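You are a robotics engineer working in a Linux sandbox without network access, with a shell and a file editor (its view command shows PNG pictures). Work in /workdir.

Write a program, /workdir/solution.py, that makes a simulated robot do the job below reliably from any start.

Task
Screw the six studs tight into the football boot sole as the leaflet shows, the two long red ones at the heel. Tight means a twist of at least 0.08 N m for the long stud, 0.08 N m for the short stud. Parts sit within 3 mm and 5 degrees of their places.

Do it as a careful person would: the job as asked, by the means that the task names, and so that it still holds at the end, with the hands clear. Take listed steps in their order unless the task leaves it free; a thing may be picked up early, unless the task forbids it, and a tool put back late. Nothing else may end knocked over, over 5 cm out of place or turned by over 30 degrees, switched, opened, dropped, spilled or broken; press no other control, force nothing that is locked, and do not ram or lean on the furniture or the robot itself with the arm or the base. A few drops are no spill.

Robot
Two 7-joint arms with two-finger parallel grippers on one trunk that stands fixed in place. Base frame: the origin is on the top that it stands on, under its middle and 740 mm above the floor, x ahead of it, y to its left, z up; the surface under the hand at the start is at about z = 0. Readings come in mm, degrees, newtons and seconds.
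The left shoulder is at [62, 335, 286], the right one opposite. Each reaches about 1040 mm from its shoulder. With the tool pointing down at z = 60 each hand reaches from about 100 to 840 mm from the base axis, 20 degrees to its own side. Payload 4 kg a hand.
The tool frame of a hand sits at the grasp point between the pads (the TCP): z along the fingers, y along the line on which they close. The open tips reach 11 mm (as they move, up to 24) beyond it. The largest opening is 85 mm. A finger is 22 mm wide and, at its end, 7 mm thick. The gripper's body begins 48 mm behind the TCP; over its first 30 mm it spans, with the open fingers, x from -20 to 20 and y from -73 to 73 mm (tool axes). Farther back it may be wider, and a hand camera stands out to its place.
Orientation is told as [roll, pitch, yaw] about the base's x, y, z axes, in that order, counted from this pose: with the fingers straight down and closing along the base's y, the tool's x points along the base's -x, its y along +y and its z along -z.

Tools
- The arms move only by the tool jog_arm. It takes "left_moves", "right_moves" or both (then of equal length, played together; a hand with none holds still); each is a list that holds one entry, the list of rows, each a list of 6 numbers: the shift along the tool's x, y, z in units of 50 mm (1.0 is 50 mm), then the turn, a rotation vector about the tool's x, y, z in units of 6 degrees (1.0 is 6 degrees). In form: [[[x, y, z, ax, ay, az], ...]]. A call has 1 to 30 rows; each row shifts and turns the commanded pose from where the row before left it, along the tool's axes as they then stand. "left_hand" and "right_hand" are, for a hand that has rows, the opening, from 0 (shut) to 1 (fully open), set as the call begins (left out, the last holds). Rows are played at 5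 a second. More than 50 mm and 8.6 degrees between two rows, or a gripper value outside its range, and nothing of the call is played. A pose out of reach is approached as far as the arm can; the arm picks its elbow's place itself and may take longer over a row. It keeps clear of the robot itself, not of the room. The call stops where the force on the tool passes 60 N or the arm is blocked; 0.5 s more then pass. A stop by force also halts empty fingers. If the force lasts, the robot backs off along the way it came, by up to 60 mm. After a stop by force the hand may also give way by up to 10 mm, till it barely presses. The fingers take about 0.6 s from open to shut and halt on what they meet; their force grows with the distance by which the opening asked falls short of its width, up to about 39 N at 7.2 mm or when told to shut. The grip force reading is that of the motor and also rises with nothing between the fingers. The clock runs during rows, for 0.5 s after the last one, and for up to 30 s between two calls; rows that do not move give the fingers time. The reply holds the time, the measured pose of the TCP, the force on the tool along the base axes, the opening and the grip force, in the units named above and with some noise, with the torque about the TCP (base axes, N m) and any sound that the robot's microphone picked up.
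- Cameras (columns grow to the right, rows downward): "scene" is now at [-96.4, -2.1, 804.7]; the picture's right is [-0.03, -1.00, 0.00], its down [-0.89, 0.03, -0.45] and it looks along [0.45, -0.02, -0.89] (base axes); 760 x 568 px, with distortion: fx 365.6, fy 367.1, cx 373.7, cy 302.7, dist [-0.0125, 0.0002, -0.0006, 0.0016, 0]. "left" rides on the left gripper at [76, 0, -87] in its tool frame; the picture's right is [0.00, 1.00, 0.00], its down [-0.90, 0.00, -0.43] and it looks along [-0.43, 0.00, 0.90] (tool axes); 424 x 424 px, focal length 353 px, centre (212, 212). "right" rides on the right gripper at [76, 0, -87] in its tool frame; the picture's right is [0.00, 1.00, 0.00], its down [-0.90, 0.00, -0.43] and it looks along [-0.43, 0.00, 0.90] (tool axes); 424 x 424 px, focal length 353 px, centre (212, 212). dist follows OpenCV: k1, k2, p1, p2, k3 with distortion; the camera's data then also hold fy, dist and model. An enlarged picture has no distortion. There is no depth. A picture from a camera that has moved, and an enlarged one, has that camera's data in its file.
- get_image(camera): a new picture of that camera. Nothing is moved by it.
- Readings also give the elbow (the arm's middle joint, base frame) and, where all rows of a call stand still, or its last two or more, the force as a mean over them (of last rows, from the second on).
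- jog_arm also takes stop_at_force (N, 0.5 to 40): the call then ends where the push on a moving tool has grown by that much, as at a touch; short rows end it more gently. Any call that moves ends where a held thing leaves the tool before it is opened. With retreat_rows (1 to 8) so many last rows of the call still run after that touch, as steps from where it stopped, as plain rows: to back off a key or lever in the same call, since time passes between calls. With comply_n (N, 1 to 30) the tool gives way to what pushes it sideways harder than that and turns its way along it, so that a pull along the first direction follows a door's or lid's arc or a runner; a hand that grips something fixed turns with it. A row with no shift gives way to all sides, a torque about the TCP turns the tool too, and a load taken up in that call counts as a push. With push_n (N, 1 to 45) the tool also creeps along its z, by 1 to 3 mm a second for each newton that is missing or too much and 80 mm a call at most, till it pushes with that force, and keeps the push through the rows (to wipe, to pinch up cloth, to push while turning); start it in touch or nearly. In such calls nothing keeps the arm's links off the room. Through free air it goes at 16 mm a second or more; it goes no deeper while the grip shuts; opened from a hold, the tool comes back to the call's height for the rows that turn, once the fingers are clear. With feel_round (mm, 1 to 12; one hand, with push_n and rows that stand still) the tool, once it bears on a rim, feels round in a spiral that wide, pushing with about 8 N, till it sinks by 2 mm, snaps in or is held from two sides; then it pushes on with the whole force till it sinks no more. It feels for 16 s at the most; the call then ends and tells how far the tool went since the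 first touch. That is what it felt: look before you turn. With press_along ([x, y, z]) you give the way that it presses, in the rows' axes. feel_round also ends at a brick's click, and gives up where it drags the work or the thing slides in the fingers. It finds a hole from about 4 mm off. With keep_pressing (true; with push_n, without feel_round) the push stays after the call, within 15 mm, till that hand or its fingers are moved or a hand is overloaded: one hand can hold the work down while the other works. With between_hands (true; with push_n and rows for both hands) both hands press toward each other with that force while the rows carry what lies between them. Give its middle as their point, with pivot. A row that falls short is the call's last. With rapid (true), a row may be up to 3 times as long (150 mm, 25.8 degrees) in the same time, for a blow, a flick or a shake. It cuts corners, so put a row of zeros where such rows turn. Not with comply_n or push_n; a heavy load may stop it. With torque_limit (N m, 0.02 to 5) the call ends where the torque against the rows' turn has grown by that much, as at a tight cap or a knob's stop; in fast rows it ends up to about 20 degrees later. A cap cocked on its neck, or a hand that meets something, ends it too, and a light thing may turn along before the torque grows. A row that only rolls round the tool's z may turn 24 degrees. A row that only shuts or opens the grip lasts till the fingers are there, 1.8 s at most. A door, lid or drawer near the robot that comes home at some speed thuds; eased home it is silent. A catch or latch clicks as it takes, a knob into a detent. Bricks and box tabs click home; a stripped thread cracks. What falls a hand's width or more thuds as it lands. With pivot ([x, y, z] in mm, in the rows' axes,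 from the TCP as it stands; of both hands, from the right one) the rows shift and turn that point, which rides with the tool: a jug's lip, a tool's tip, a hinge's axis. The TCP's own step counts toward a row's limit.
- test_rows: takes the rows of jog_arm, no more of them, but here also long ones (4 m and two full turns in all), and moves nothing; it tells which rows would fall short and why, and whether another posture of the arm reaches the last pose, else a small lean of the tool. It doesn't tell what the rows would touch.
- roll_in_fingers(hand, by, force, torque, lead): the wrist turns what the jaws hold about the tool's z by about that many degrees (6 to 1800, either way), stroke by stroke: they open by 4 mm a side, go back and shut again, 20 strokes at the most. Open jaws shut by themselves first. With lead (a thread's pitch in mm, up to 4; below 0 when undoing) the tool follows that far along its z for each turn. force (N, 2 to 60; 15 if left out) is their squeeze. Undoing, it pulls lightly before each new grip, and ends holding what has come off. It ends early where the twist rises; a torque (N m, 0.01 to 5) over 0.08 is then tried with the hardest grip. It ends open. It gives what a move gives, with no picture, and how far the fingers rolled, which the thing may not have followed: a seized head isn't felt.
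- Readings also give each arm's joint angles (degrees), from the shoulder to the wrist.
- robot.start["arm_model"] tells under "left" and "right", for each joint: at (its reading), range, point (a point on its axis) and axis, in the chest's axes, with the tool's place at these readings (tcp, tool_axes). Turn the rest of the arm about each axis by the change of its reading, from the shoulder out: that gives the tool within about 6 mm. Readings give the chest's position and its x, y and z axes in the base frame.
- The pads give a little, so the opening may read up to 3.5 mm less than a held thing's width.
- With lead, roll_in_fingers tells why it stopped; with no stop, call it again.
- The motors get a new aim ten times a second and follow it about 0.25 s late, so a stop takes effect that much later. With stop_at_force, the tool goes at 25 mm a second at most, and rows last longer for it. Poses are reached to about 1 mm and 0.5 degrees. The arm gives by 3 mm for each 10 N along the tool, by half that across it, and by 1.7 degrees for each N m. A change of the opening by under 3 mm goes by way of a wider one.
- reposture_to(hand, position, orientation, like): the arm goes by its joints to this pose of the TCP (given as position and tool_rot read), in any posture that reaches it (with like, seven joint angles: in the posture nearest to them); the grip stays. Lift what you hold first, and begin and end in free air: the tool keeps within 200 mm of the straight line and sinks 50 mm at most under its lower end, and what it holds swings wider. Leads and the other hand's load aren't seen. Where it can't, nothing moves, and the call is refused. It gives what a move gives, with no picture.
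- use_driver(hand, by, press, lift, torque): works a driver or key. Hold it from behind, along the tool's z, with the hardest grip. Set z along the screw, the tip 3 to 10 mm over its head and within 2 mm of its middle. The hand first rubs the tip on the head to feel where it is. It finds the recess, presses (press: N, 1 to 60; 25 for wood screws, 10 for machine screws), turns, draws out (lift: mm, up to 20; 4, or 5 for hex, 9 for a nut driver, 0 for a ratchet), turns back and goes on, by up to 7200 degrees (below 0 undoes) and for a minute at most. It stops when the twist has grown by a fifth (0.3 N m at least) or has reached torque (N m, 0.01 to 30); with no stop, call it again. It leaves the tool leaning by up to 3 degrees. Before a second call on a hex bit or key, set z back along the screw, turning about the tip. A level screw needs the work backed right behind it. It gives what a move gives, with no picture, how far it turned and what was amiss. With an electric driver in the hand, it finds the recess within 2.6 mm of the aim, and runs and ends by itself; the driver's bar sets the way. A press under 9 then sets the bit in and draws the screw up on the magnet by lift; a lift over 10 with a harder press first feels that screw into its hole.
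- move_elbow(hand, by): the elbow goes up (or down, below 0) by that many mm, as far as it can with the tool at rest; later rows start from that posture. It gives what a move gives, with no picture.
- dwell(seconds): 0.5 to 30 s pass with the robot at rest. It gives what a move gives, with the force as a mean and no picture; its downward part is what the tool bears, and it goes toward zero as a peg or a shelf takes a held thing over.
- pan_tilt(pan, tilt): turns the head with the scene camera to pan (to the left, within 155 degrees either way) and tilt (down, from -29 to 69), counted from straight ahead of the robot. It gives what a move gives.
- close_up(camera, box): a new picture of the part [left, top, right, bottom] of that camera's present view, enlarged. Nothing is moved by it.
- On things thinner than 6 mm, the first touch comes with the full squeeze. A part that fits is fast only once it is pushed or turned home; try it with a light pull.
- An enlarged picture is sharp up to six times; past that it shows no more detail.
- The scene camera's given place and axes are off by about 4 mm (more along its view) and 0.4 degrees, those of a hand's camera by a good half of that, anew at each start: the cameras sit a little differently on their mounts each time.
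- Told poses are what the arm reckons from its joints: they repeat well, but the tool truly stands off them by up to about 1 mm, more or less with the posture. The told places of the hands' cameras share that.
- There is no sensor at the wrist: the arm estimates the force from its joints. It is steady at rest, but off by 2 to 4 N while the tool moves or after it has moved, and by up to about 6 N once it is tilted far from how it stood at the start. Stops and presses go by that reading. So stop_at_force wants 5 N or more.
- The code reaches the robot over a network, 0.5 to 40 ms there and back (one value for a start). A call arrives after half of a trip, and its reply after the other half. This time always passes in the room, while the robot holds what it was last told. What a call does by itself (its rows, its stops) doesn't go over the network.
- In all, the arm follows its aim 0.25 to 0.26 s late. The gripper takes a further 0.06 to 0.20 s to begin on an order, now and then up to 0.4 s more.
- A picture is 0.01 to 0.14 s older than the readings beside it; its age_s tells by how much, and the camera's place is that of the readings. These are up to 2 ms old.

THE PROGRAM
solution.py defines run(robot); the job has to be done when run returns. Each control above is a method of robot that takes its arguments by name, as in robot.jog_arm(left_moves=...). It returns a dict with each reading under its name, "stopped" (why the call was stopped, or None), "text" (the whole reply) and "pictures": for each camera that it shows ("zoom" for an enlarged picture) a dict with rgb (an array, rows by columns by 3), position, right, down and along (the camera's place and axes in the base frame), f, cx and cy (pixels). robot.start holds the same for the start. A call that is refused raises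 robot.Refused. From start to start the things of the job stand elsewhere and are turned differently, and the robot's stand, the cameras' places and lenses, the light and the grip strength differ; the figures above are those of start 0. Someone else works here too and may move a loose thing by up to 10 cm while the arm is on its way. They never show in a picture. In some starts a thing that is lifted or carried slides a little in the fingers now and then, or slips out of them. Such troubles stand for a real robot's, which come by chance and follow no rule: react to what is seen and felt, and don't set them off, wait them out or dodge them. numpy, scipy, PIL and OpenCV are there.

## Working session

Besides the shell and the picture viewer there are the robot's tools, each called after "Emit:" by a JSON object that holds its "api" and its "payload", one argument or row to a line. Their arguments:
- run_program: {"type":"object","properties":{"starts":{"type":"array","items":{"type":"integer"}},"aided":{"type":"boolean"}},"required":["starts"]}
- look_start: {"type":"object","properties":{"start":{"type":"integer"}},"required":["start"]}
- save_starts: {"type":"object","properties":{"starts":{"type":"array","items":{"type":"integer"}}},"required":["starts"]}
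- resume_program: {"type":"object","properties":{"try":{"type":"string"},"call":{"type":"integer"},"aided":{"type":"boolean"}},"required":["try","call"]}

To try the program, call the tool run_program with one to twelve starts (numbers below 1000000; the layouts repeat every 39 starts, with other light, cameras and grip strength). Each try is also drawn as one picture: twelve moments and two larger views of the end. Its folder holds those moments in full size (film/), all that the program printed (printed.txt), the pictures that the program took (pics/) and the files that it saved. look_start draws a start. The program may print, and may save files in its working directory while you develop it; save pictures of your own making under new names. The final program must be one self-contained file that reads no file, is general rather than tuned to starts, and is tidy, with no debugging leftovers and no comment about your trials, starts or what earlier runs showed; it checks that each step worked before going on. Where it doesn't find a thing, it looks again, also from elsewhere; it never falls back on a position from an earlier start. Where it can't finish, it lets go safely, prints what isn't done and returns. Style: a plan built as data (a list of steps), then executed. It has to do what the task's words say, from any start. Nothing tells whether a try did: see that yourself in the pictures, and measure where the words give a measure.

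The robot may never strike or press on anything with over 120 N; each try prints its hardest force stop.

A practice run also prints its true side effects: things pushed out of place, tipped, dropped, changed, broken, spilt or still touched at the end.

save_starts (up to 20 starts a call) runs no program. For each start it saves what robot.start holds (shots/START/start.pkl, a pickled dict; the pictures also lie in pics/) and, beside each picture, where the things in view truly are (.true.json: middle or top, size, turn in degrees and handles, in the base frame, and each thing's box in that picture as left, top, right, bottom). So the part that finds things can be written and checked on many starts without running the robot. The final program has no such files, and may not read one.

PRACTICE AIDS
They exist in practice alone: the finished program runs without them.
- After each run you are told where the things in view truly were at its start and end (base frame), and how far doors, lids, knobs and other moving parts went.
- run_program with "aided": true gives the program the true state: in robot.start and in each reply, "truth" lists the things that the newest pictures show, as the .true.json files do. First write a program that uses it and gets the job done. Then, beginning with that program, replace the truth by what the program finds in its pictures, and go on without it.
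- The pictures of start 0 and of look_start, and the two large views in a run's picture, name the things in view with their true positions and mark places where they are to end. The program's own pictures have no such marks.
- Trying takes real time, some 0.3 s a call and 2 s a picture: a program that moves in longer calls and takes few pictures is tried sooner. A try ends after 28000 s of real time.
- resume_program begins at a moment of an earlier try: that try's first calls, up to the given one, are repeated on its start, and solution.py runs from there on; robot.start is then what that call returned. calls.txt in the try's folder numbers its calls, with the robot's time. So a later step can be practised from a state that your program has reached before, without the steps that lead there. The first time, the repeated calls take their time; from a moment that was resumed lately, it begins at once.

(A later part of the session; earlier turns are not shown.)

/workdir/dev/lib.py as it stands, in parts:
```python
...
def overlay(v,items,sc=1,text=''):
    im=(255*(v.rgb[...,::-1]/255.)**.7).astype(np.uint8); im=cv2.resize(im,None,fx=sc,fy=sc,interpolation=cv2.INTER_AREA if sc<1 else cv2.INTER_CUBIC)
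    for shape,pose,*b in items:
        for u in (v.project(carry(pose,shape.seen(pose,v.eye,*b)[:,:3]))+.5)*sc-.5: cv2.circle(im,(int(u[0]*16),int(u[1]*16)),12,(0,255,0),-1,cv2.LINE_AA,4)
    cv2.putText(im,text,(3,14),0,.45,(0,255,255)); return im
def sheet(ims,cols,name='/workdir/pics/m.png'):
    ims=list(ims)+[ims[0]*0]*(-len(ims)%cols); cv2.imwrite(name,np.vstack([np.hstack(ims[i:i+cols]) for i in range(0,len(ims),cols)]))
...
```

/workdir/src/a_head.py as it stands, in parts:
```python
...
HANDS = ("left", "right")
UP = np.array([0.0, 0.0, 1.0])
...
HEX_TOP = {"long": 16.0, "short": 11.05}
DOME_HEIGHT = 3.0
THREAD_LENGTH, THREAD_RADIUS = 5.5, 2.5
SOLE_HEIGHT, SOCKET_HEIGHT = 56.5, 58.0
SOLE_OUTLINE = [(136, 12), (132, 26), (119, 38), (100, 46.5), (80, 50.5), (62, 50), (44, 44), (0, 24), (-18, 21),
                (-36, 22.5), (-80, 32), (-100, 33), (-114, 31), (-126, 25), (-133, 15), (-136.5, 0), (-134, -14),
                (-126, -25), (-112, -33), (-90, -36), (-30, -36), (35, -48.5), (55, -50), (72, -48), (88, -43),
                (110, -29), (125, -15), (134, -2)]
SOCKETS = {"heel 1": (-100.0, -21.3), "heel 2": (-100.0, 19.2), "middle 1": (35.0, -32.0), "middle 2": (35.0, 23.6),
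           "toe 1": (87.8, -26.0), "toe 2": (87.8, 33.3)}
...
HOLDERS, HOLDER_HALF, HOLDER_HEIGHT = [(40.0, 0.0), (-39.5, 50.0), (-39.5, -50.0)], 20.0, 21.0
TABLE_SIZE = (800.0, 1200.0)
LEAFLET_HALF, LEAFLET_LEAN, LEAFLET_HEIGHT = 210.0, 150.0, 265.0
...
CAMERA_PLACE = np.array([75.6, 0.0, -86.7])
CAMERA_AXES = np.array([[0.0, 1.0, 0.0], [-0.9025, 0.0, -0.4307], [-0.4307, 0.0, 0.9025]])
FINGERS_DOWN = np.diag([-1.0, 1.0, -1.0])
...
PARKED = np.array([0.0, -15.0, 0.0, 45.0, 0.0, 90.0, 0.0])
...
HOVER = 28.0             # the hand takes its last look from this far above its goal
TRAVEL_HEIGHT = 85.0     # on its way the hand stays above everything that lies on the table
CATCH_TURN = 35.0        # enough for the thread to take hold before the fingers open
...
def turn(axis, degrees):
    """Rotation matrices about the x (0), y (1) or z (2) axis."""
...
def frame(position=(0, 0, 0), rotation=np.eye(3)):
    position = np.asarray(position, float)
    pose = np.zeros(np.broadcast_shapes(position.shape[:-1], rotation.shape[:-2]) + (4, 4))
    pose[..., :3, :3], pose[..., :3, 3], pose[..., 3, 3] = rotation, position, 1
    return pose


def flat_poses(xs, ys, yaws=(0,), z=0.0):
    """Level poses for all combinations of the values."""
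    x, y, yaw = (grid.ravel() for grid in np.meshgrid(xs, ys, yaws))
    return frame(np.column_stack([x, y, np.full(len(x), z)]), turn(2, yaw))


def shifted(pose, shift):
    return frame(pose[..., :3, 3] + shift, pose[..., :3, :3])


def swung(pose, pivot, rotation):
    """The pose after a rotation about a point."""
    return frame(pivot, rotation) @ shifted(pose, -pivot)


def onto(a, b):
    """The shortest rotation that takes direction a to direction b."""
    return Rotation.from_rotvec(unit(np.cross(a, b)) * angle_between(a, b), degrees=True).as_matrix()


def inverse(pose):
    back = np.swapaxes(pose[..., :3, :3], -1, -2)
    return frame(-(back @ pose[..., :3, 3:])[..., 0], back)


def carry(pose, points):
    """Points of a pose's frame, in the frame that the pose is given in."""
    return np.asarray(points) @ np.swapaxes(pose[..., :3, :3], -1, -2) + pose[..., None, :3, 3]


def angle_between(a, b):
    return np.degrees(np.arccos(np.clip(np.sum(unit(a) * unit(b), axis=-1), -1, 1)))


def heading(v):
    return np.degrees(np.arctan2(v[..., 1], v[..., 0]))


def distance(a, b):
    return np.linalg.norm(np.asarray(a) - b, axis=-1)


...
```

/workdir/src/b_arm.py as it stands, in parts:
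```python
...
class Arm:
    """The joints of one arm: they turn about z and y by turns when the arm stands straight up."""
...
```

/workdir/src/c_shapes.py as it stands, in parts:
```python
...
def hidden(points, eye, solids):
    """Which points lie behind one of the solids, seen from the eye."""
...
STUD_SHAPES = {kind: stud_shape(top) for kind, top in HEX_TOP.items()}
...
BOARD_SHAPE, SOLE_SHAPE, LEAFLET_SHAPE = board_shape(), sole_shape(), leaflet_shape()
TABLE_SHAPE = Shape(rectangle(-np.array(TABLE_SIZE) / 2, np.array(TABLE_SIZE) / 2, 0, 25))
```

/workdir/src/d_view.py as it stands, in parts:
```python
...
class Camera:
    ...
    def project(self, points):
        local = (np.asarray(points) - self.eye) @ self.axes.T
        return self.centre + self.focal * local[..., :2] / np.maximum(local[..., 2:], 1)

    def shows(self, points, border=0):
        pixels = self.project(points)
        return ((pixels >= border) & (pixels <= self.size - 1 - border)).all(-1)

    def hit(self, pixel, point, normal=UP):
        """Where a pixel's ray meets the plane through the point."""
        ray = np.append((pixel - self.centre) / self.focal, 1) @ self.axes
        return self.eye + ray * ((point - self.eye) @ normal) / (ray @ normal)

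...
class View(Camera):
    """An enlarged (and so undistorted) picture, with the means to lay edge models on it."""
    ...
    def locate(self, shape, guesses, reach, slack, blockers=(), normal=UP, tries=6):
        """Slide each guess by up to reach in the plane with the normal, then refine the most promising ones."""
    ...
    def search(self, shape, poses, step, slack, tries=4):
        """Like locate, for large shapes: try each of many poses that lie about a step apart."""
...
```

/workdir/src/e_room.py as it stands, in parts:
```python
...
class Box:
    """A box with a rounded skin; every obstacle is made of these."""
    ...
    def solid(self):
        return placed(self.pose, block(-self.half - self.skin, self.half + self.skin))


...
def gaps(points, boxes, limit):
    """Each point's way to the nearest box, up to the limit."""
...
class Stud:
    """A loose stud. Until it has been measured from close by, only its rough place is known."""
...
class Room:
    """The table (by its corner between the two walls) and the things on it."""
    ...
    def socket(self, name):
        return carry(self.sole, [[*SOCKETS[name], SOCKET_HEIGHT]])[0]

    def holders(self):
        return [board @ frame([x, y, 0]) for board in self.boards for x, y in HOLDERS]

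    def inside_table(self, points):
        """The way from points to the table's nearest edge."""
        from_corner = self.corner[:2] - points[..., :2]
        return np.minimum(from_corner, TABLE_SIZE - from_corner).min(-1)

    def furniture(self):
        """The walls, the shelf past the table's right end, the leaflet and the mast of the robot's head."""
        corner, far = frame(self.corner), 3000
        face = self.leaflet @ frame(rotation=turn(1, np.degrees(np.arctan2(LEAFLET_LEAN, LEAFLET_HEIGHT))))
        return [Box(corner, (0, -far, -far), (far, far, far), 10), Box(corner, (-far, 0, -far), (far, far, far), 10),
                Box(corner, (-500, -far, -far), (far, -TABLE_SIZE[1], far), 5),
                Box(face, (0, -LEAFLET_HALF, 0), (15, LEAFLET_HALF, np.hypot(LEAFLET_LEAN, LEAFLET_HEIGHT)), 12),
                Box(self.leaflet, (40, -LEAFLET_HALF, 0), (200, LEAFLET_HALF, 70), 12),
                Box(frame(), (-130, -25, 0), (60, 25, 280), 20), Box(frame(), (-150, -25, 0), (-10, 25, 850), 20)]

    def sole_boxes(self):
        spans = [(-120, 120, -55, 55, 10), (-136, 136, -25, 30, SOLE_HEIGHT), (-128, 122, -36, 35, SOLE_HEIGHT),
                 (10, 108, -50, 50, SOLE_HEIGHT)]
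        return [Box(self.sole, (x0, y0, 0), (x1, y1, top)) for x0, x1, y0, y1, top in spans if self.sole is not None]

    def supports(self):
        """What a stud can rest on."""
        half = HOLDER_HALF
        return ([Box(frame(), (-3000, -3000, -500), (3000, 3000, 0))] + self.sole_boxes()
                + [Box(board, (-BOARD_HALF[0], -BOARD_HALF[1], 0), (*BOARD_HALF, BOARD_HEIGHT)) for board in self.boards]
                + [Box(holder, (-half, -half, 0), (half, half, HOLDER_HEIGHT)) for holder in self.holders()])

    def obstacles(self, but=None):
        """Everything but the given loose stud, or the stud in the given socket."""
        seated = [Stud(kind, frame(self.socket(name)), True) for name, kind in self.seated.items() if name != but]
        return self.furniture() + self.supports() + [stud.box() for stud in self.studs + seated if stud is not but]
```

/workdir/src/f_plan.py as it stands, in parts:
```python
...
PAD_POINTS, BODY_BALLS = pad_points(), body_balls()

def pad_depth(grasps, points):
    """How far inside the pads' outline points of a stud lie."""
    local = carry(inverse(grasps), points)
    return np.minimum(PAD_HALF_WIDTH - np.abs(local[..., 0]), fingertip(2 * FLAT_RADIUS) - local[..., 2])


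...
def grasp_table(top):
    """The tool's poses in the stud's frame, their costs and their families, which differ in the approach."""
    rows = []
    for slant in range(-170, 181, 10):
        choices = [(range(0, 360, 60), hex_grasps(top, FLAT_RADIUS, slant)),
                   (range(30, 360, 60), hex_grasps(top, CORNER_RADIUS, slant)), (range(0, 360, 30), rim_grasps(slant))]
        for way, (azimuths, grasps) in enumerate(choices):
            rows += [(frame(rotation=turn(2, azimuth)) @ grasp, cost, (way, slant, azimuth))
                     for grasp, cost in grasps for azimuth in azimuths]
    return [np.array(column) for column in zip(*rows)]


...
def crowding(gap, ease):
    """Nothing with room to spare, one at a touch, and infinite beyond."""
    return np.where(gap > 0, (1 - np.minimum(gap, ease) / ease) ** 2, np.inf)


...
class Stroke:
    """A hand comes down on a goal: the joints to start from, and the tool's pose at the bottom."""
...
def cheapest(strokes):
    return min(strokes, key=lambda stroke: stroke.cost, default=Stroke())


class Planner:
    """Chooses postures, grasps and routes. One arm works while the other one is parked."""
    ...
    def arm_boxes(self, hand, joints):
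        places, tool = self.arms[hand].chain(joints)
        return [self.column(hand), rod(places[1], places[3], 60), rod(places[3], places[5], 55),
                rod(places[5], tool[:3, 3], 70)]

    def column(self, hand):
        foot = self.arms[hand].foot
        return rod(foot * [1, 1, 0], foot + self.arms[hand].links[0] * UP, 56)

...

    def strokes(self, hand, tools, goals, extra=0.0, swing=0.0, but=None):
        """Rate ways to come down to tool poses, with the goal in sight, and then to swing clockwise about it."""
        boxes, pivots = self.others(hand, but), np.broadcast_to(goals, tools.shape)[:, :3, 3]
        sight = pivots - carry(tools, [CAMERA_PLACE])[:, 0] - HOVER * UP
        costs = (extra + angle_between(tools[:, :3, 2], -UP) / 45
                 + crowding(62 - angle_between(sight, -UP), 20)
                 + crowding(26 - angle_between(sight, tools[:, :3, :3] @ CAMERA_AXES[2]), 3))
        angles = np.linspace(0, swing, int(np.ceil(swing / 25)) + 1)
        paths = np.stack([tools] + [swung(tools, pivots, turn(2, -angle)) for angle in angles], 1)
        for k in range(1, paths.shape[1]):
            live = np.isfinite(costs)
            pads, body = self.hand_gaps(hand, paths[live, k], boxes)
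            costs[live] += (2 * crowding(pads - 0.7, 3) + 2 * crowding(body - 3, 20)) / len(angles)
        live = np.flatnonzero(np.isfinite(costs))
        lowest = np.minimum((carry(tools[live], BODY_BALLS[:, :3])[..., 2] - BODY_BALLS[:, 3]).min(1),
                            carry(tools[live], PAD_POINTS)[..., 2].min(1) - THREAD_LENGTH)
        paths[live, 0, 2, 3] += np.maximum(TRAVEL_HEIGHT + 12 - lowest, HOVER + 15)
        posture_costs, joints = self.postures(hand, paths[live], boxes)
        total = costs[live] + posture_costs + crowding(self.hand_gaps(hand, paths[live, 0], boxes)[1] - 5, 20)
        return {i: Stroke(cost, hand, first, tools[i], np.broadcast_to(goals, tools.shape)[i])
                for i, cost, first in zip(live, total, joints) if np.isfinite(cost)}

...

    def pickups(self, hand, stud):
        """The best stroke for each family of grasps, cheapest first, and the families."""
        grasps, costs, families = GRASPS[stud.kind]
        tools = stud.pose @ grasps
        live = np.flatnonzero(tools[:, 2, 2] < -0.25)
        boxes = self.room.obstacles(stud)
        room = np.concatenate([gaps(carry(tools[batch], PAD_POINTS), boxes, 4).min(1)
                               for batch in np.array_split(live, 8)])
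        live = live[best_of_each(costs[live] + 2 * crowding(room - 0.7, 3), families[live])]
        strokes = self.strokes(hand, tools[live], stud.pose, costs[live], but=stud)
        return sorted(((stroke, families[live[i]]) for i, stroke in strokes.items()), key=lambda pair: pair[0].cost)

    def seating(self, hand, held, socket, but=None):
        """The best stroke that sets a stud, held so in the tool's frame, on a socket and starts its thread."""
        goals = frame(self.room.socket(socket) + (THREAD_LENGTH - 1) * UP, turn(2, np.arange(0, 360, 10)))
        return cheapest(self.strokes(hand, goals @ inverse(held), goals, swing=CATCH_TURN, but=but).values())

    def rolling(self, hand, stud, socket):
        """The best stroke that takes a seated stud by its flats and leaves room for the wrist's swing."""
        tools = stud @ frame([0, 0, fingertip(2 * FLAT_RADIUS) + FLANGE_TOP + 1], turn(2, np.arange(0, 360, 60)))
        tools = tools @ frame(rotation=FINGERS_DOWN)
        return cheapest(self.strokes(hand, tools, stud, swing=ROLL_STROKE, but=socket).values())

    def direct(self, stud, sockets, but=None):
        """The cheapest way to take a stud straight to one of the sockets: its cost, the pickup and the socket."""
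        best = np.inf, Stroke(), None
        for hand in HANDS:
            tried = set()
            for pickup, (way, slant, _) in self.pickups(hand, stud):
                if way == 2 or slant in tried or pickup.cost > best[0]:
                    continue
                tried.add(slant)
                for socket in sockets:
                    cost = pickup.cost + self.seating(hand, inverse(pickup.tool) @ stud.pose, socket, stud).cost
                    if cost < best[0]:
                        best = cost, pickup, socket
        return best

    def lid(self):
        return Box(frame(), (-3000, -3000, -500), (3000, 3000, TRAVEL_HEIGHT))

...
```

```bash
cd /workdir; python3 - <<'E'
p='/workdir/src/f_plan.py'; s=open(p).read()
s=s.replace("for slant in range(-170, 181, 10):","for slant in [*range(-170, -100, 10), *range(-100, 100, 5), *range(100, 181, 10)]:")
s=s.replace("crowding(62 - angle_between(sight, -UP), 20)","crowding(70 - angle_between(sight, -UP), 25)")
s=s.replace("for batch in np.array_split(live, 8)])","for batch in np.array_split(live, 24)])")
s=s.replace('''FLANGE_TOP + 1], turn''','''FLANGE_TOP + 1.6], turn''')
s=s.replace('''    def lid(self):''','''    def rests(self, kind, sockets, but):
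        """Poses on free parts of the table, standing or lying, each with the cost of going on from there."""
        places = flat_poses(np.arange(160, 600, 40), np.arange(-520, 560, 40))[:, :3, 3]
        things = [box for box in self.room.obstacles(but) if box.pose[2, 3] >= 0] + [self.column(h) for h in HANDS]
        merits = np.minimum(gaps(places + 10 * UP, things, 130), self.room.inside_table(places))
        merits = np.where(merits > 45, merits - distance(places, (400, 0, 0)) / 8, -np.inf)
        rests = []
        while len(rests) < 27 and np.isfinite(merits.max()):
            place = places[merits.argmax()]
            merits[distance(places, place) < 170] = -np.inf
            rests.append(frame(place + THREAD_LENGTH * UP))
            rests += [frame(place + 9.6 * UP, turn(2, yaw) @ turn(1, LYING_TILT[kind]) @ turn(2, 90))
                      for yaw in range(0, 360, 45)]
        return [(pose, self.direct(Stud(kind, pose, True), sockets, but)[0]) for pose in rests]

    def laying(self, hand, held, rests, but=None):
        """The best stroke that puts a held stud down on one of the rests."""
        spins = frame(rotation=turn(2, np.arange(0, 360, 15)))
        goals = np.concatenate([shifted(pose @ spins, UP * (1.5 if pose[2, 2] < 0.9 else -0.3)) for pose, _ in rests])
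        onward = np.repeat([cost for _, cost in rests], len(spins))
        return cheapest(self.strokes(hand, goals @ inverse(held), goals, onward, but=but, seeing=False).values())

    def relayed(self, stud, rests):
        """The cheapest way to take a stud to a rest first: its cost and the pickup."""
        best = np.inf, Stroke()
        for hand in HANDS:
            tried = set()
            for pickup, (way, slant, _) in self.pickups(hand, stud):
                if (way, slant) not in tried and pickup.cost < best[0]:
                    tried.add((way, slant))
                    cost = pickup.cost + self.laying(hand, inverse(pickup.tool) @ stud.pose, rests, stud).cost
                    best = min(best, (cost, pickup), key=lambda option: option[0])
        return best

    def lid(self):''')
s=s.replace('''    def strokes(self, hand, tools, goals, extra=0.0, swing=0.0, but=None):''','''    def strokes(self, hand, tools, goals, extra=0.0, swing=0.0, but=None, seeing=True):''')
s=s.replace('''        costs = (extra + angle_between(tools[:, :3, 2], -UP) / 45
                 + crowding(70 - angle_between(sight, -UP), 25)
                 + crowding(26 - angle_between(sight, tools[:, :3, :3] @ CAMERA_AXES[2]), 3))
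''','''        tilts = angle_between(tools[:, :3, 2], -UP)
        costs = extra + np.where(tilts < 96, tilts / 45, np.inf)
        if seeing:
            costs += crowding(70 - angle_between(sight, -UP), 25)
            costs += crowding(27 - angle_between(sight, tools[:, :3, :3] @ CAMERA_AXES[2]), 3)
''')
s=s.replace('''    def pickups(self, hand, stud):''','''    def pickups(self, hand, stud, but=None):''')
s=s.replace("boxes = self.room.obstacles(stud)\n","boxes = self.room.obstacles(but or stud)\n")
s=s.replace("stud.pose, costs[live], but=stud)","stud.pose, costs[live], but=but or stud)")
s=s.replace('''            for pickup, (way, slant, _) in self.pickups(hand, stud):
                if way == 2''','''            for pickup, (way, slant, _) in self.pickups(hand, stud, but):
                if way == 2''')
s=s.replace('''                    cost = pickup.cost + self.seating(hand, inverse(pickup.tool) @ stud.pose, socket, stud).cost
''','''                    held = inverse(pickup.tool) @ stud.pose
                    cost = pickup.cost + self.seating(hand, held, socket, but or stud).cost
''')
s=s.replace('''        lowest = np.minimum((carry(tools[live], BODY_BALLS[:, :3])[..., 2] - BODY_BALLS[:, 3]).min(1),
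                            carry(tools[live], PAD_POINTS)[..., 2].min(1) - THREAD_LENGTH)
        paths[live, 0, 2, 3] += np.maximum(TRAVEL_HEIGHT + 12 - lowest, HOVER + 15)
''','''        paths[live, 0, 2, 3] += np.maximum(way_up(tools[live]), HOVER + 15)
''')
s=s.replace('''def pad_depth(''','''def way_up(tools):
    """How far the hand has to rise before it may travel."""
    body = (carry(tools, BODY_BALLS[:, :3])[..., 2] - BODY_BALLS[:, 3]).min(-1)
    return TRAVEL_HEIGHT + 15 - np.minimum(body, carry(tools, PAD_POINTS)[..., 2].min(-1))


def pad_depth(''')
open(p,'w').write(s)
p='/workdir/src/a_head.py'; s=open(p).read()
s=s.replace('''DOME_HEIGHT = 3.0
THREAD_LENGTH, THREAD_RADIUS = 5.5, 2.5
''','''LYING_TILT = {"long": 98.0, "short": 102.0}
DOME_HEIGHT = 3.0
THREAD_LENGTH, THREAD_RADIUS, THREAD_PITCH = 5.5, 2.5, 0.8
''')
s=s.replace('''CAMERA_AXES =''','''CAMERA_SIZE = (424, 424)
CAMERA_AXES =''')
s=s.replace("TRAVEL_HEIGHT = 85.0 ","TRAVEL_HEIGHT = 90.0 ")
open(p,'w').write(s)
p='/workdir/src/e_room.py'; s=open(p).read()
s=s.replace('''    def obstacles(self''','''    def height(self, points):
        """The height of the highest support under each point."""
        heights = np.zeros(len(points))
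        for box in self.supports()[1:]:
            over = (np.abs(carry(inverse(box.pose), points)[:, :2]) < box.half[:2]).all(1)
            heights = np.maximum(heights, over * (box.pose[2, 3] + box.half[2]))
        return heights

    def obstacles(self''')
open(p,'w').write(s)
E
cat > src/g_find.py <<'E'
# ---------------------------------------------------------------- finding things in pictures

FLAT_SLACK = (10, 10, 0.01, 0.01, 0.01, 3)


def find_table(view):
    return view.search(TABLE_SHAPE, flat_poses(np.arange(520, 960, 10), np.arange(380, 900, 10)), 10, FLAT_SLACK)


def find_leaflet(view, corner):
    poses = flat_poses(corner[0] - np.arange(120, 440, 12), corner[1] - np.arange(190, 1000, 14), np.arange(-21, 22, 3))
    return view.search(LEAFLET_SHAPE, poses, 14, FLAT_SLACK)


def balanced(view):
    """The picture's three colours, with the cast taken out."""
    rgb = cv2.GaussianBlur(view.rgb, (0, 0), 1.0).astype(np.float32) + 4
    ratios = (rgb / rgb[..., 1:2]).reshape(-1, 3)[::7]
    greyish = ratios[np.abs(ratios - 1).max(1) < 0.16]
    return np.moveaxis(rgb / (np.median(greyish, axis=0) if len(greyish) > 500 else 1), -1, 0)


def colour_masks(view):
    r, g, b = balanced(view)
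    return {"red": (r > 1.9 * g) & (r > 1.7 * b) & (g < 1.35 * b), "teal": (g > 1.25 * r) & (b > 1.15 * r),
            "tan": (r > 1.1 * g) & (r < 1.8 * g) & (g > 1.18 * b)}


def patches(view, mask, height, least, most):
    """The middle pixels of a mask's patches whose size, at that height, is in the range (mm²); largest first."""
    _, _, stats, middles = cv2.connectedComponentsWithStats(mask.astype(np.uint8))
    sized = [(area / view.scale(view.hit(middle, height * UP)) ** 2, middle)
             for area, middle in zip(stats[1:, cv2.CC_STAT_AREA], middles[1:]) if area > 8]
    return [middle for area, middle in sorted(sized, key=lambda entry: -entry[0]) if least < area < most]


def find_anchored(view, shape, pixels, anchors, height):
    """Fit a level shape, given that one of its anchors shows at one of the pixels."""
    spins = turn(2, np.arange(0, 360, 3))
    poses = [frame(view.hit(pixel, height * UP) - spins @ [*anchor, height], spins)
             for pixel in pixels for anchor in anchors]
    if not poses:
        return 0.0, None
    score, pose = view.search(shape, np.concatenate(poses), 7, FLAT_SLACK)
    return score * min(1.0, 2 * view.shows(carry(pose, shape.edges[:, :3])).mean()), pose


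def on_table(view, room, pixels, height):
    """Those of the pixels that look on the table, not on the furniture."""
    places = np.reshape([view.hit(pixel, height * UP) for pixel in pixels], (-1, 3))
    free = ~hidden(places, view.eye, [box.solid() for box in room.furniture()[3:]]) & (room.inside_table(places) > 5)
    return [pixel for pixel, keep in zip(pixels, free) if keep]


def find_sole(view, room):
    masks = colour_masks(view)
    pixels = on_table(view, room, patches(view, masks["teal"] | masks["red"], SOCKET_HEIGHT, 110, 520), SOCKET_HEIGHT)
    return find_anchored(view, SOLE_SHAPE, pixels[:12], SOCKETS.values(), SOCKET_HEIGHT)


def find_boards(view, room):
    """Scores and poses of the boards in a picture."""
    pixels = on_table(view, room, patches(view, colour_masks(view)["tan"], HOLDER_HEIGHT, 1000, 2800), HOLDER_HEIGHT)
    boards = []
    for pixel in pixels:
        if all(distance(view.hit(pixel, HOLDER_HEIGHT * UP), pose[:3, 3]) > 90 for _, pose in boards):
            score, pose = find_anchored(view, BOARD_SHAPE, [pixel], HOLDERS, HOLDER_HEIGHT)
            boards += [(score, pose)] * (score > 0.35)
    return boards


def sole_mask(view, room, grow):
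    """Where the sole shows, grown by that many mm."""
    mask = np.zeros(view.rgb.shape[:2], np.uint8)
    if room.sole is None:
        return mask > 0
    for height in (SOLE_HEIGHT, SOLE_HEIGHT - 8)[:1 + (grow > 0)]:
        corners = view.project(carry(room.sole, [(x, y, height) for x, y in SOLE_OUTLINE]))
        cv2.fillPoly(mask, [corners.clip(-5000, 5000).astype(np.int32)], 1)
    size = int(2 * abs(grow) * min(view.scale(room.sole[:3, 3]), 3)) | 1
    return (cv2.dilate if grow > 0 else cv2.erode)(mask, np.ones((size, size), np.uint8)) > 0


def find_spots(view, room, blockers):
    """Rough places of what look like loose studs: red patches, and grey ones that stand out from their ground."""
    scale = view.scale(view.hit(view.size / 2, 10 * UP))
    colours = balanced(view)
    light, grey = colours.mean(0), np.ptp(colours, axis=0) < 0.2 * colours.max(0)
    ground = cv2.medianBlur(light.clip(0, 255).astype(np.uint8), int(50 * scale) | 1)
    red = colour_masks(view)["red"]
    silver = grey & np.where(sole_mask(view, room, 3), sole_mask(view, room, -3) & (light < 0.72 * ground),
                             light > 1.2 * ground)
    silver &= cv2.dilate(red.astype(np.uint8), np.ones((int(6 * scale) | 1,) * 2, np.uint8)) == 0
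    joiner = cv2.getStructuringElement(cv2.MORPH_ELLIPSE, (int(7 * scale) | 1,) * 2)
    thinner = cv2.getStructuringElement(cv2.MORPH_ELLIPSE, (int(4 * scale) | 1,) * 2)
    spots = []
    for kind, mask in (("long", red), ("short", silver)):
        mask = cv2.morphologyEx(cv2.morphologyEx(mask.astype(np.uint8), cv2.MORPH_CLOSE, joiner), cv2.MORPH_OPEN, thinner)
        for pixel in on_table(view, room, patches(view, mask, 15, 35, 900), 15):
            ray = np.array([view.hit(pixel, z * UP) for z in range(70, 9, -1)])
            middle = ray[np.argmax(ray[:, 2] - room.height(ray) < 10.5)]
            taken = any(distance(middle[:2], room.socket(name)[:2]) < 17 for name in room.seated)
            if not taken and not hidden(middle[None], view.eye, blockers)[0]:
                spots.append(Stud(kind, frame(middle - UP * (HEX_TOP[kind] / 2 - 1))))
    return spots


def resting_turns():
    """Ways in which a loose stud may rest: upright, upside down, lying or leaning."""
    ways = [(0, 360, 10), (180, 360, 10), (100, 15, 30), (48, 20, 20), (24, 30, 20), (74, 30, 30), (126, 30, 30)]
    return np.array([turn(2, yaw) @ turn(1, tilt) @ turn(2, spin) for tilt, yaw_step, spin_step in ways
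                     for yaw in range(0, 360, yaw_step) for spin in range(0, 60, spin_step)])


def slid_to_height(pose, eye, point, height):
    """Slide a pose along the line of sight until its point is at the height."""
    return shifted(pose, (point - eye) * (height - point[2]) / (point - eye)[2])


def measure_loose(view, room, spot, blockers):
    """Fit a stud at a spot, and set it down on what it most likely rests on."""
    shape, turns = STUD_SHAPES[spot.kind], resting_turns()
    guesses = frame(spot.middle - turns[:, :, 2] * (HEX_TOP[spot.kind] / 2 - 1), turns)
    score, pose = view.locate(shape, guesses, 9, (3, 3, 3, 10, 10, 10), blockers, tries=14)
    tilt = angle_between(pose[:3, 2], UP)
    if tilt < 5 or tilt > 175:
        pose = swung(pose, Stud(spot.kind, pose).middle, onto(pose[:3, 2], UP * np.sign(pose[2, 2])))
    ends = [(0, 0, -THREAD_LENGTH), (0, 0, HEX_TOP[spot.kind] + DOME_HEIGHT)]
    points = carry(pose, np.vstack([shape.edges[:, :3], ends]))
    lowest = points[points[:, 2].argmin()]
    level = room.height(lowest[None])[0]
    if level == HOLDER_HEIGHT and tilt < 5 and any(distance(lowest[:2], h[:2, 3]) < 5 for h in room.holders()):
        level -= THREAD_LENGTH
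    if abs(lowest[2] - level) < 6:
        pose = slid_to_height(pose, view.eye, lowest, level)
    return score, Stud(spot.kind, pose, True)


E
cat > /tmp/a.py <<'E'
exec(open('dev/lib.py').read())
ims=[]
for s in (2,7,15,23):
    D=pickle.load(open(f'runs/010_start{s}/scene.pkl','rb')); V=[View(p,p['position']) for p,T in D]; room=Room(); t0=time.time()
    room.corner=find_table(V[0])[1][:3,3]; room.leaflet=find_leaflet(V[0],room.corner)[1]
    f=[find_sole(v,room) for v in V[1:]]; print(s,[round(a,2) for a,b in f]); room.sole=max(f,key=lambda a:a[0])[1]
    for v in V[1:]:
        for sc,p in find_boards(v,room): print('  board',round(sc,2),p[:2,3],heading(p[:3,0]).round(1)); room.boards.append(p)
    d=pickle.load(open(f'shots/{s}/start.pkl','rb')); arms={h:Arm(d['arm_model'][h],np.array(d['chest position'])) for h in HANDS}; pl=Planner(arms,room,None)
    bl=[b.solid() for h in HANDS for b in pl.arm_boxes(h,PARKED)]
    for v in V[1:]:
        sp=find_spots(v,room,bl); print('  ',[(x.kind,*x.middle.round().tolist()) for x in sp])
        im=overlay(v,[(SOLE_SHAPE,room.sole)]+[(BOARD_SHAPE,b) for b in room.boards],.66)
        for x in sp: cv2.circle(im,tuple((v.project(x.middle)*.66).astype(int).tolist()),12,(0,0,255))
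        ims.append(im)
    print('  T',[(t['name'][0],*t['centre']) for t in D[0][1] if t['name'].endswith('stud')],time.time()-t0)
sheet(ims,3)
E
python3 /tmp/a.py
```

```text
2 [0.0, 0.0, 0.0]
   []Traceback (most recent call last):
  File "/tmp/a.py", line 13, in <module>
    im=overlay(v,[(SOLE_SHAPE,room.sole)]+[(BOARD_SHAPE,b) for b in room.boards],.66)
  File "<string>", line 8, in overlay
  File "/workdir/src/c_shapes.py", line 59, in seen
    return self.edges[~hidden(carry(pose, self.edges[:, :3]), eye, solids)]
                              ~~~~~^^^^^^^^^^^^^^^^^^^^^^^^^
  File "/workdir/src/a_head.py", line 111, in carry
    return np.asarray(points) @ np.swapaxes(pose[..., :3, :3], -1, -2) + pose[..., None, :3, 3]
                                            ~~~~^^^^^^^^^^^^^
TypeError: 'NoneType' object is not subscriptable
```

View /workdir/pics/m.png

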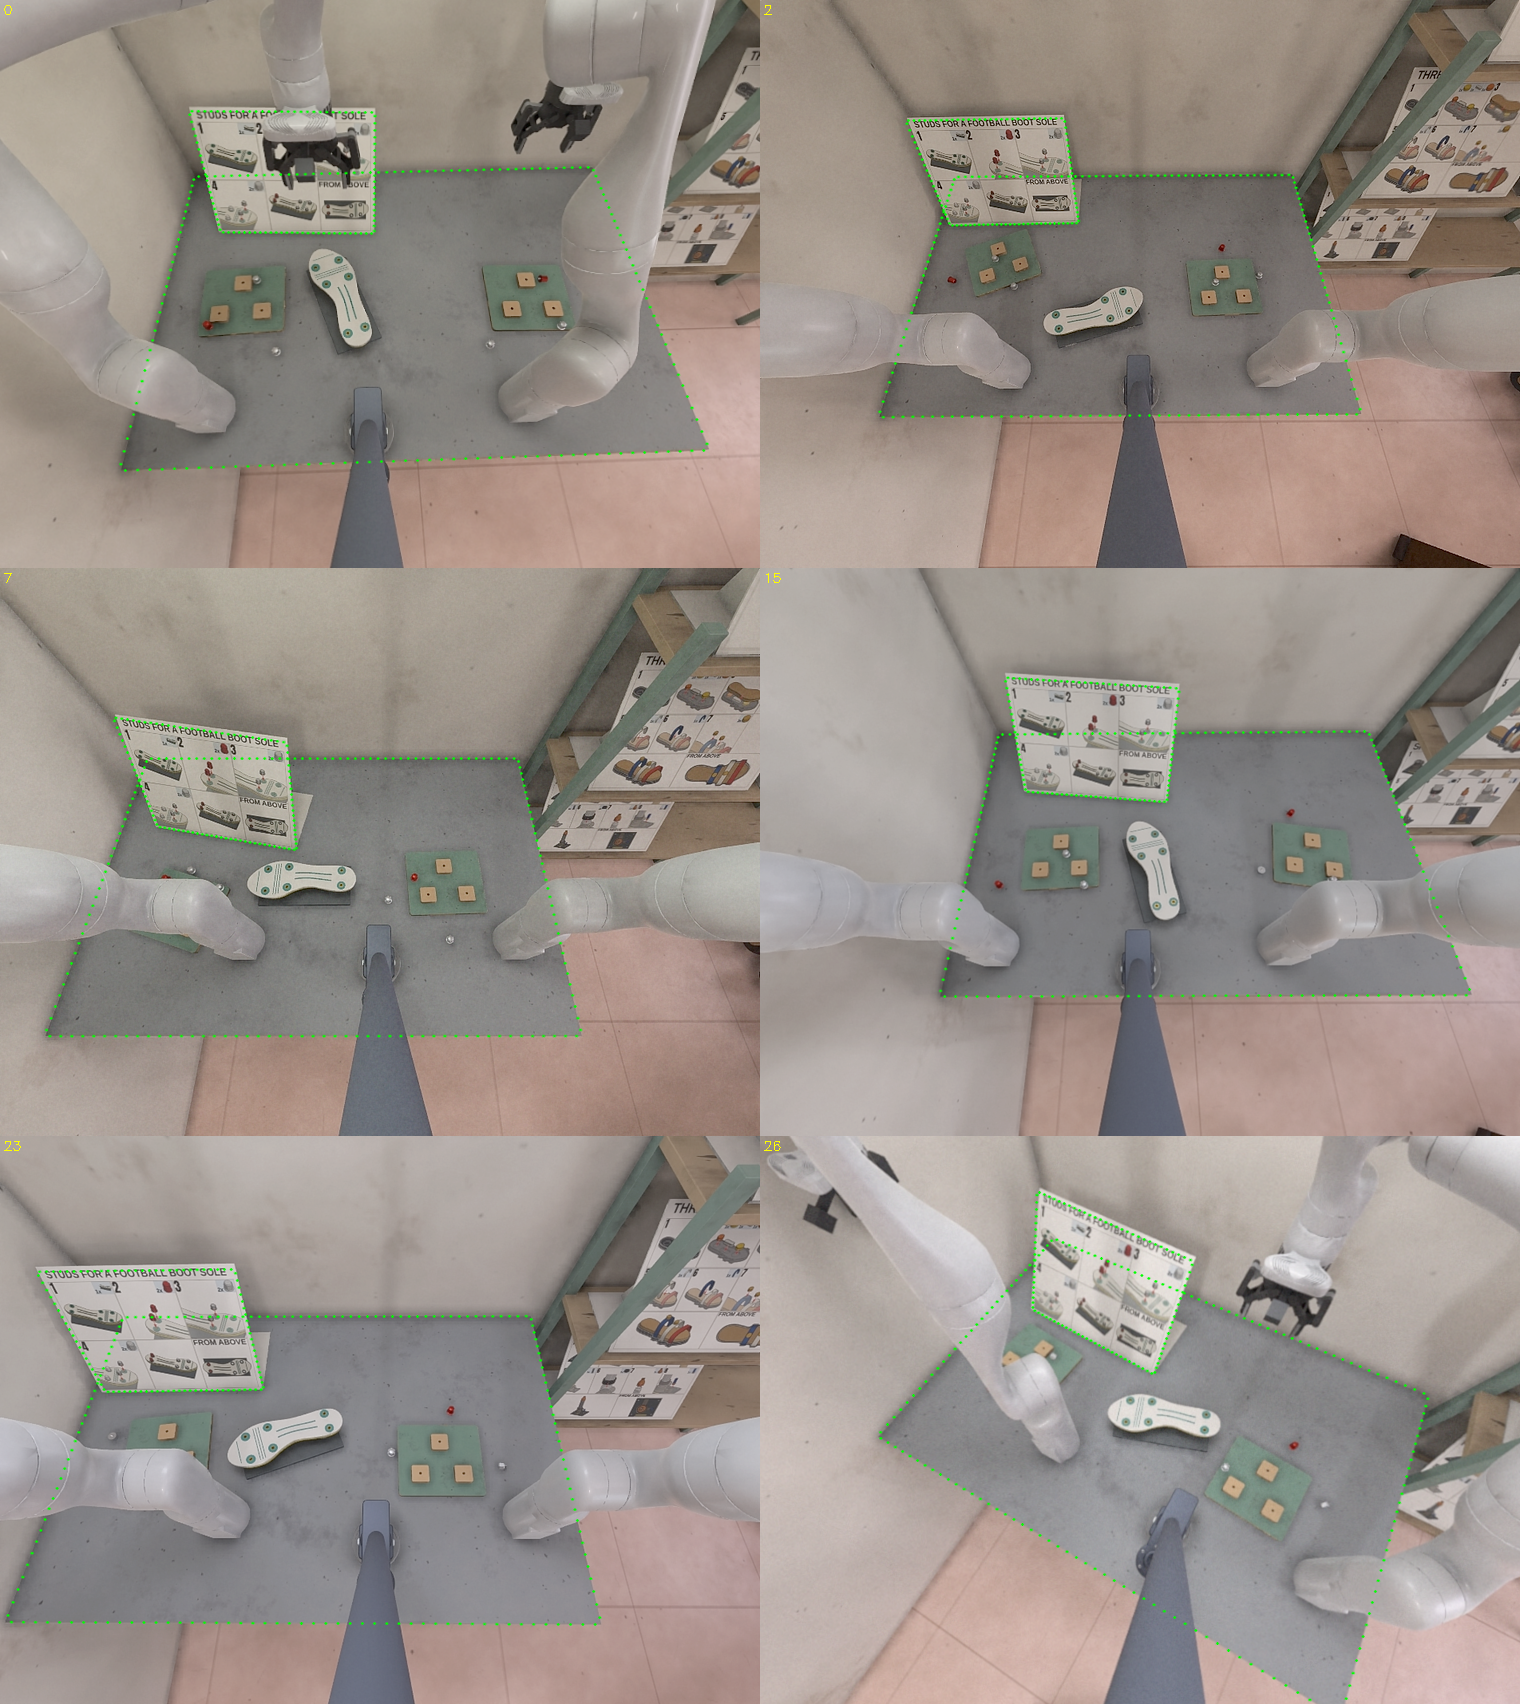

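```bash
cd /workdir; python3 - <<'E'
p='/workdir/src/e_room.py'; s=open(p).read()
a=s.index("    def furniture(self):"); b=s.index("    def sole_boxes")
s=s[:a]+'''    def screens(self):
        """The leaflet and the mast of the robot's head, which can both hide a part of the table."""
        face = self.leaflet @ frame(rotation=turn(1, np.degrees(np.arctan2(LEAFLET_LEAN, LEAFLET_HEIGHT))))
        return [Box(face, (0, -LEAFLET_HALF, 0), (15, LEAFLET_HALF, np.hypot(LEAFLET_LEAN, LEAFLET_HEIGHT)), 12),
                Box(self.leaflet, (40, -LEAFLET_HALF, 0), (200, LEAFLET_HALF, 70), 12),
                Box(frame(), (-130, -25, 0), (60, 25, 280), 20)]

    def furniture(self):
        """The screens, the two walls, the shelf past the table's right end and the robot's head."""
        corner, far = frame(self.corner), 3000
        return self.screens() + [
            Box(corner, (0, -far, -far), (far, far, far), 10), Box(corner, (-far, 0, -far), (far, far, far), 10),
            Box(corner, (-500, -far, -far), (far, -TABLE_SIZE[1], far), 5),
            Box(frame(), (-150, -25, 0), (-10, 25, 850), 20)]

'''+s[b:]
open(p,'w').write(s)
E
sed -i 's/room.furniture()\[3:\]/room.screens()/' src/g_find.py; python3 /tmp/a.py
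```

```text
2 [0.72, 0.74, 0.17]
  board 0.81 [391.09 408.83] 23.0
  board 0.81 [ 306.31 -254.98] 2.3
  board 0.82 [ 306.32 -254.94] 2.3
   [('long', 323.0, 546.0, 10.0), ('short', 216.0, 50.0, 67.0), ('short', 305.0, 359.0, 10.0), ('short', 393.0, 427.0, 19.0)]
   [('long', 438.0, -265.0, 10.0), ('short', 218.0, 51.0, 67.0), ('short', 313.0, -231.0, 19.0), ('short', 344.0, -370.0, 10.0)]
   [('long', 438.0, -265.0, 10.0), ('short', 313.0, -231.0, 19.0), ('short', 344.0, -370.0, 10.0)]
  T [('l', 431.0, -261.0, 12.0), ('l', 328.0, 553.0, 9.0), ('s', 305.0, 363.0, 10.0), ('s', 309.0, -226.0, 19.0), ('s', 395.0, 432.0, 19.0), ('s', 335.0, -360.0, 10.0)] 1.4333221912384033
7 [0.72, 0.72, 0.0]
  board 0.83 [ 220.05 -183.33] 1.8
  board 0.85 [ 219.99 -183.22] 1.8
   [('short', 207.0, 246.0, 66.0), ('short', 176.0, 242.0, 66.0)]
   [('long', 227.0, -101.0, 19.0), ('short', 202.0, 246.0, 66.0), ('short', 65.0, -182.0, 10.0)]
   [('short', 65.0, -182.0, 10.0)]
  T [('l', 222.0, -95.0, 21.0), ('l', 220.0, 562.0, 21.0), ('s', 196.0, 416.0, 19.0), ('s', 164.0, -25.0, 10.0), ('s', 249.0, 508.0, 10.0), ('s', 61.0, -176.0, 10.0)] 1.2379579544067383
15 [0.18, 0.72, 0.12]
  board 0.81 [294.24 200.57] 3.1
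  board 0.81 [294.24 200.45] 3.1
  board 0.61 [ 298.63 -470.66] -8.4
   [('long', 213.0, 354.0, 10.0), ('short', 210.0, 132.0, 19.0), ('short', 299.0, 185.0, 19.0)]
   [('short', 508.0, 271.0, 10.0), ('short', 210.0, 132.0, 19.0), ('short', 298.0, 185.0, 19.0), ('short', 255.0, -330.0, 10.0)]
   [('long', 432.0, -440.0, 10.0), ('short', 447.0, -763.0, 10.0), ('short', 255.0, -330.0, 10.0)]
  T [('l', 428.0, -432.0, 12.0), ('l', 215.0, 355.0, 12.0), ('s', 211.0, 136.0, 19.0), ('s', 252.0, -322.0, 10.0), ('s', 299.0, 188.0, 19.0), ('s', 221.0, -494.0, 19.0)] 1.2422447204589844
23 [0.58, 0.65, 0.13]
  board 0.43 [225.58 509.29] 6.6
  board 0.67 [ 197.59 -153.83] -0.1
  board 0.68 [ 197.73 -154.31] -0.1
   [('short', 211.0, 265.0, 67.0)]
   [('long', 330.0, -191.0, 10.0), ('short', 214.0, -37.0, 10.0), ('short', 182.0, -301.0, 10.0)]
   [('long', 330.0, -191.0, 10.0), ('short', 182.0, -301.0, 10.0)]
  T [('l', 328.0, -188.0, 12.0), ('l', 160.0, 650.0, 12.0), ('s', 85.0, 501.0, 10.0), ('s', 214.0, -36.0, 10.0), ('s', 254.0, 647.0, 10.0), ('s', 181.0, -298.0, 9.0)] 1.2939057350158691
```

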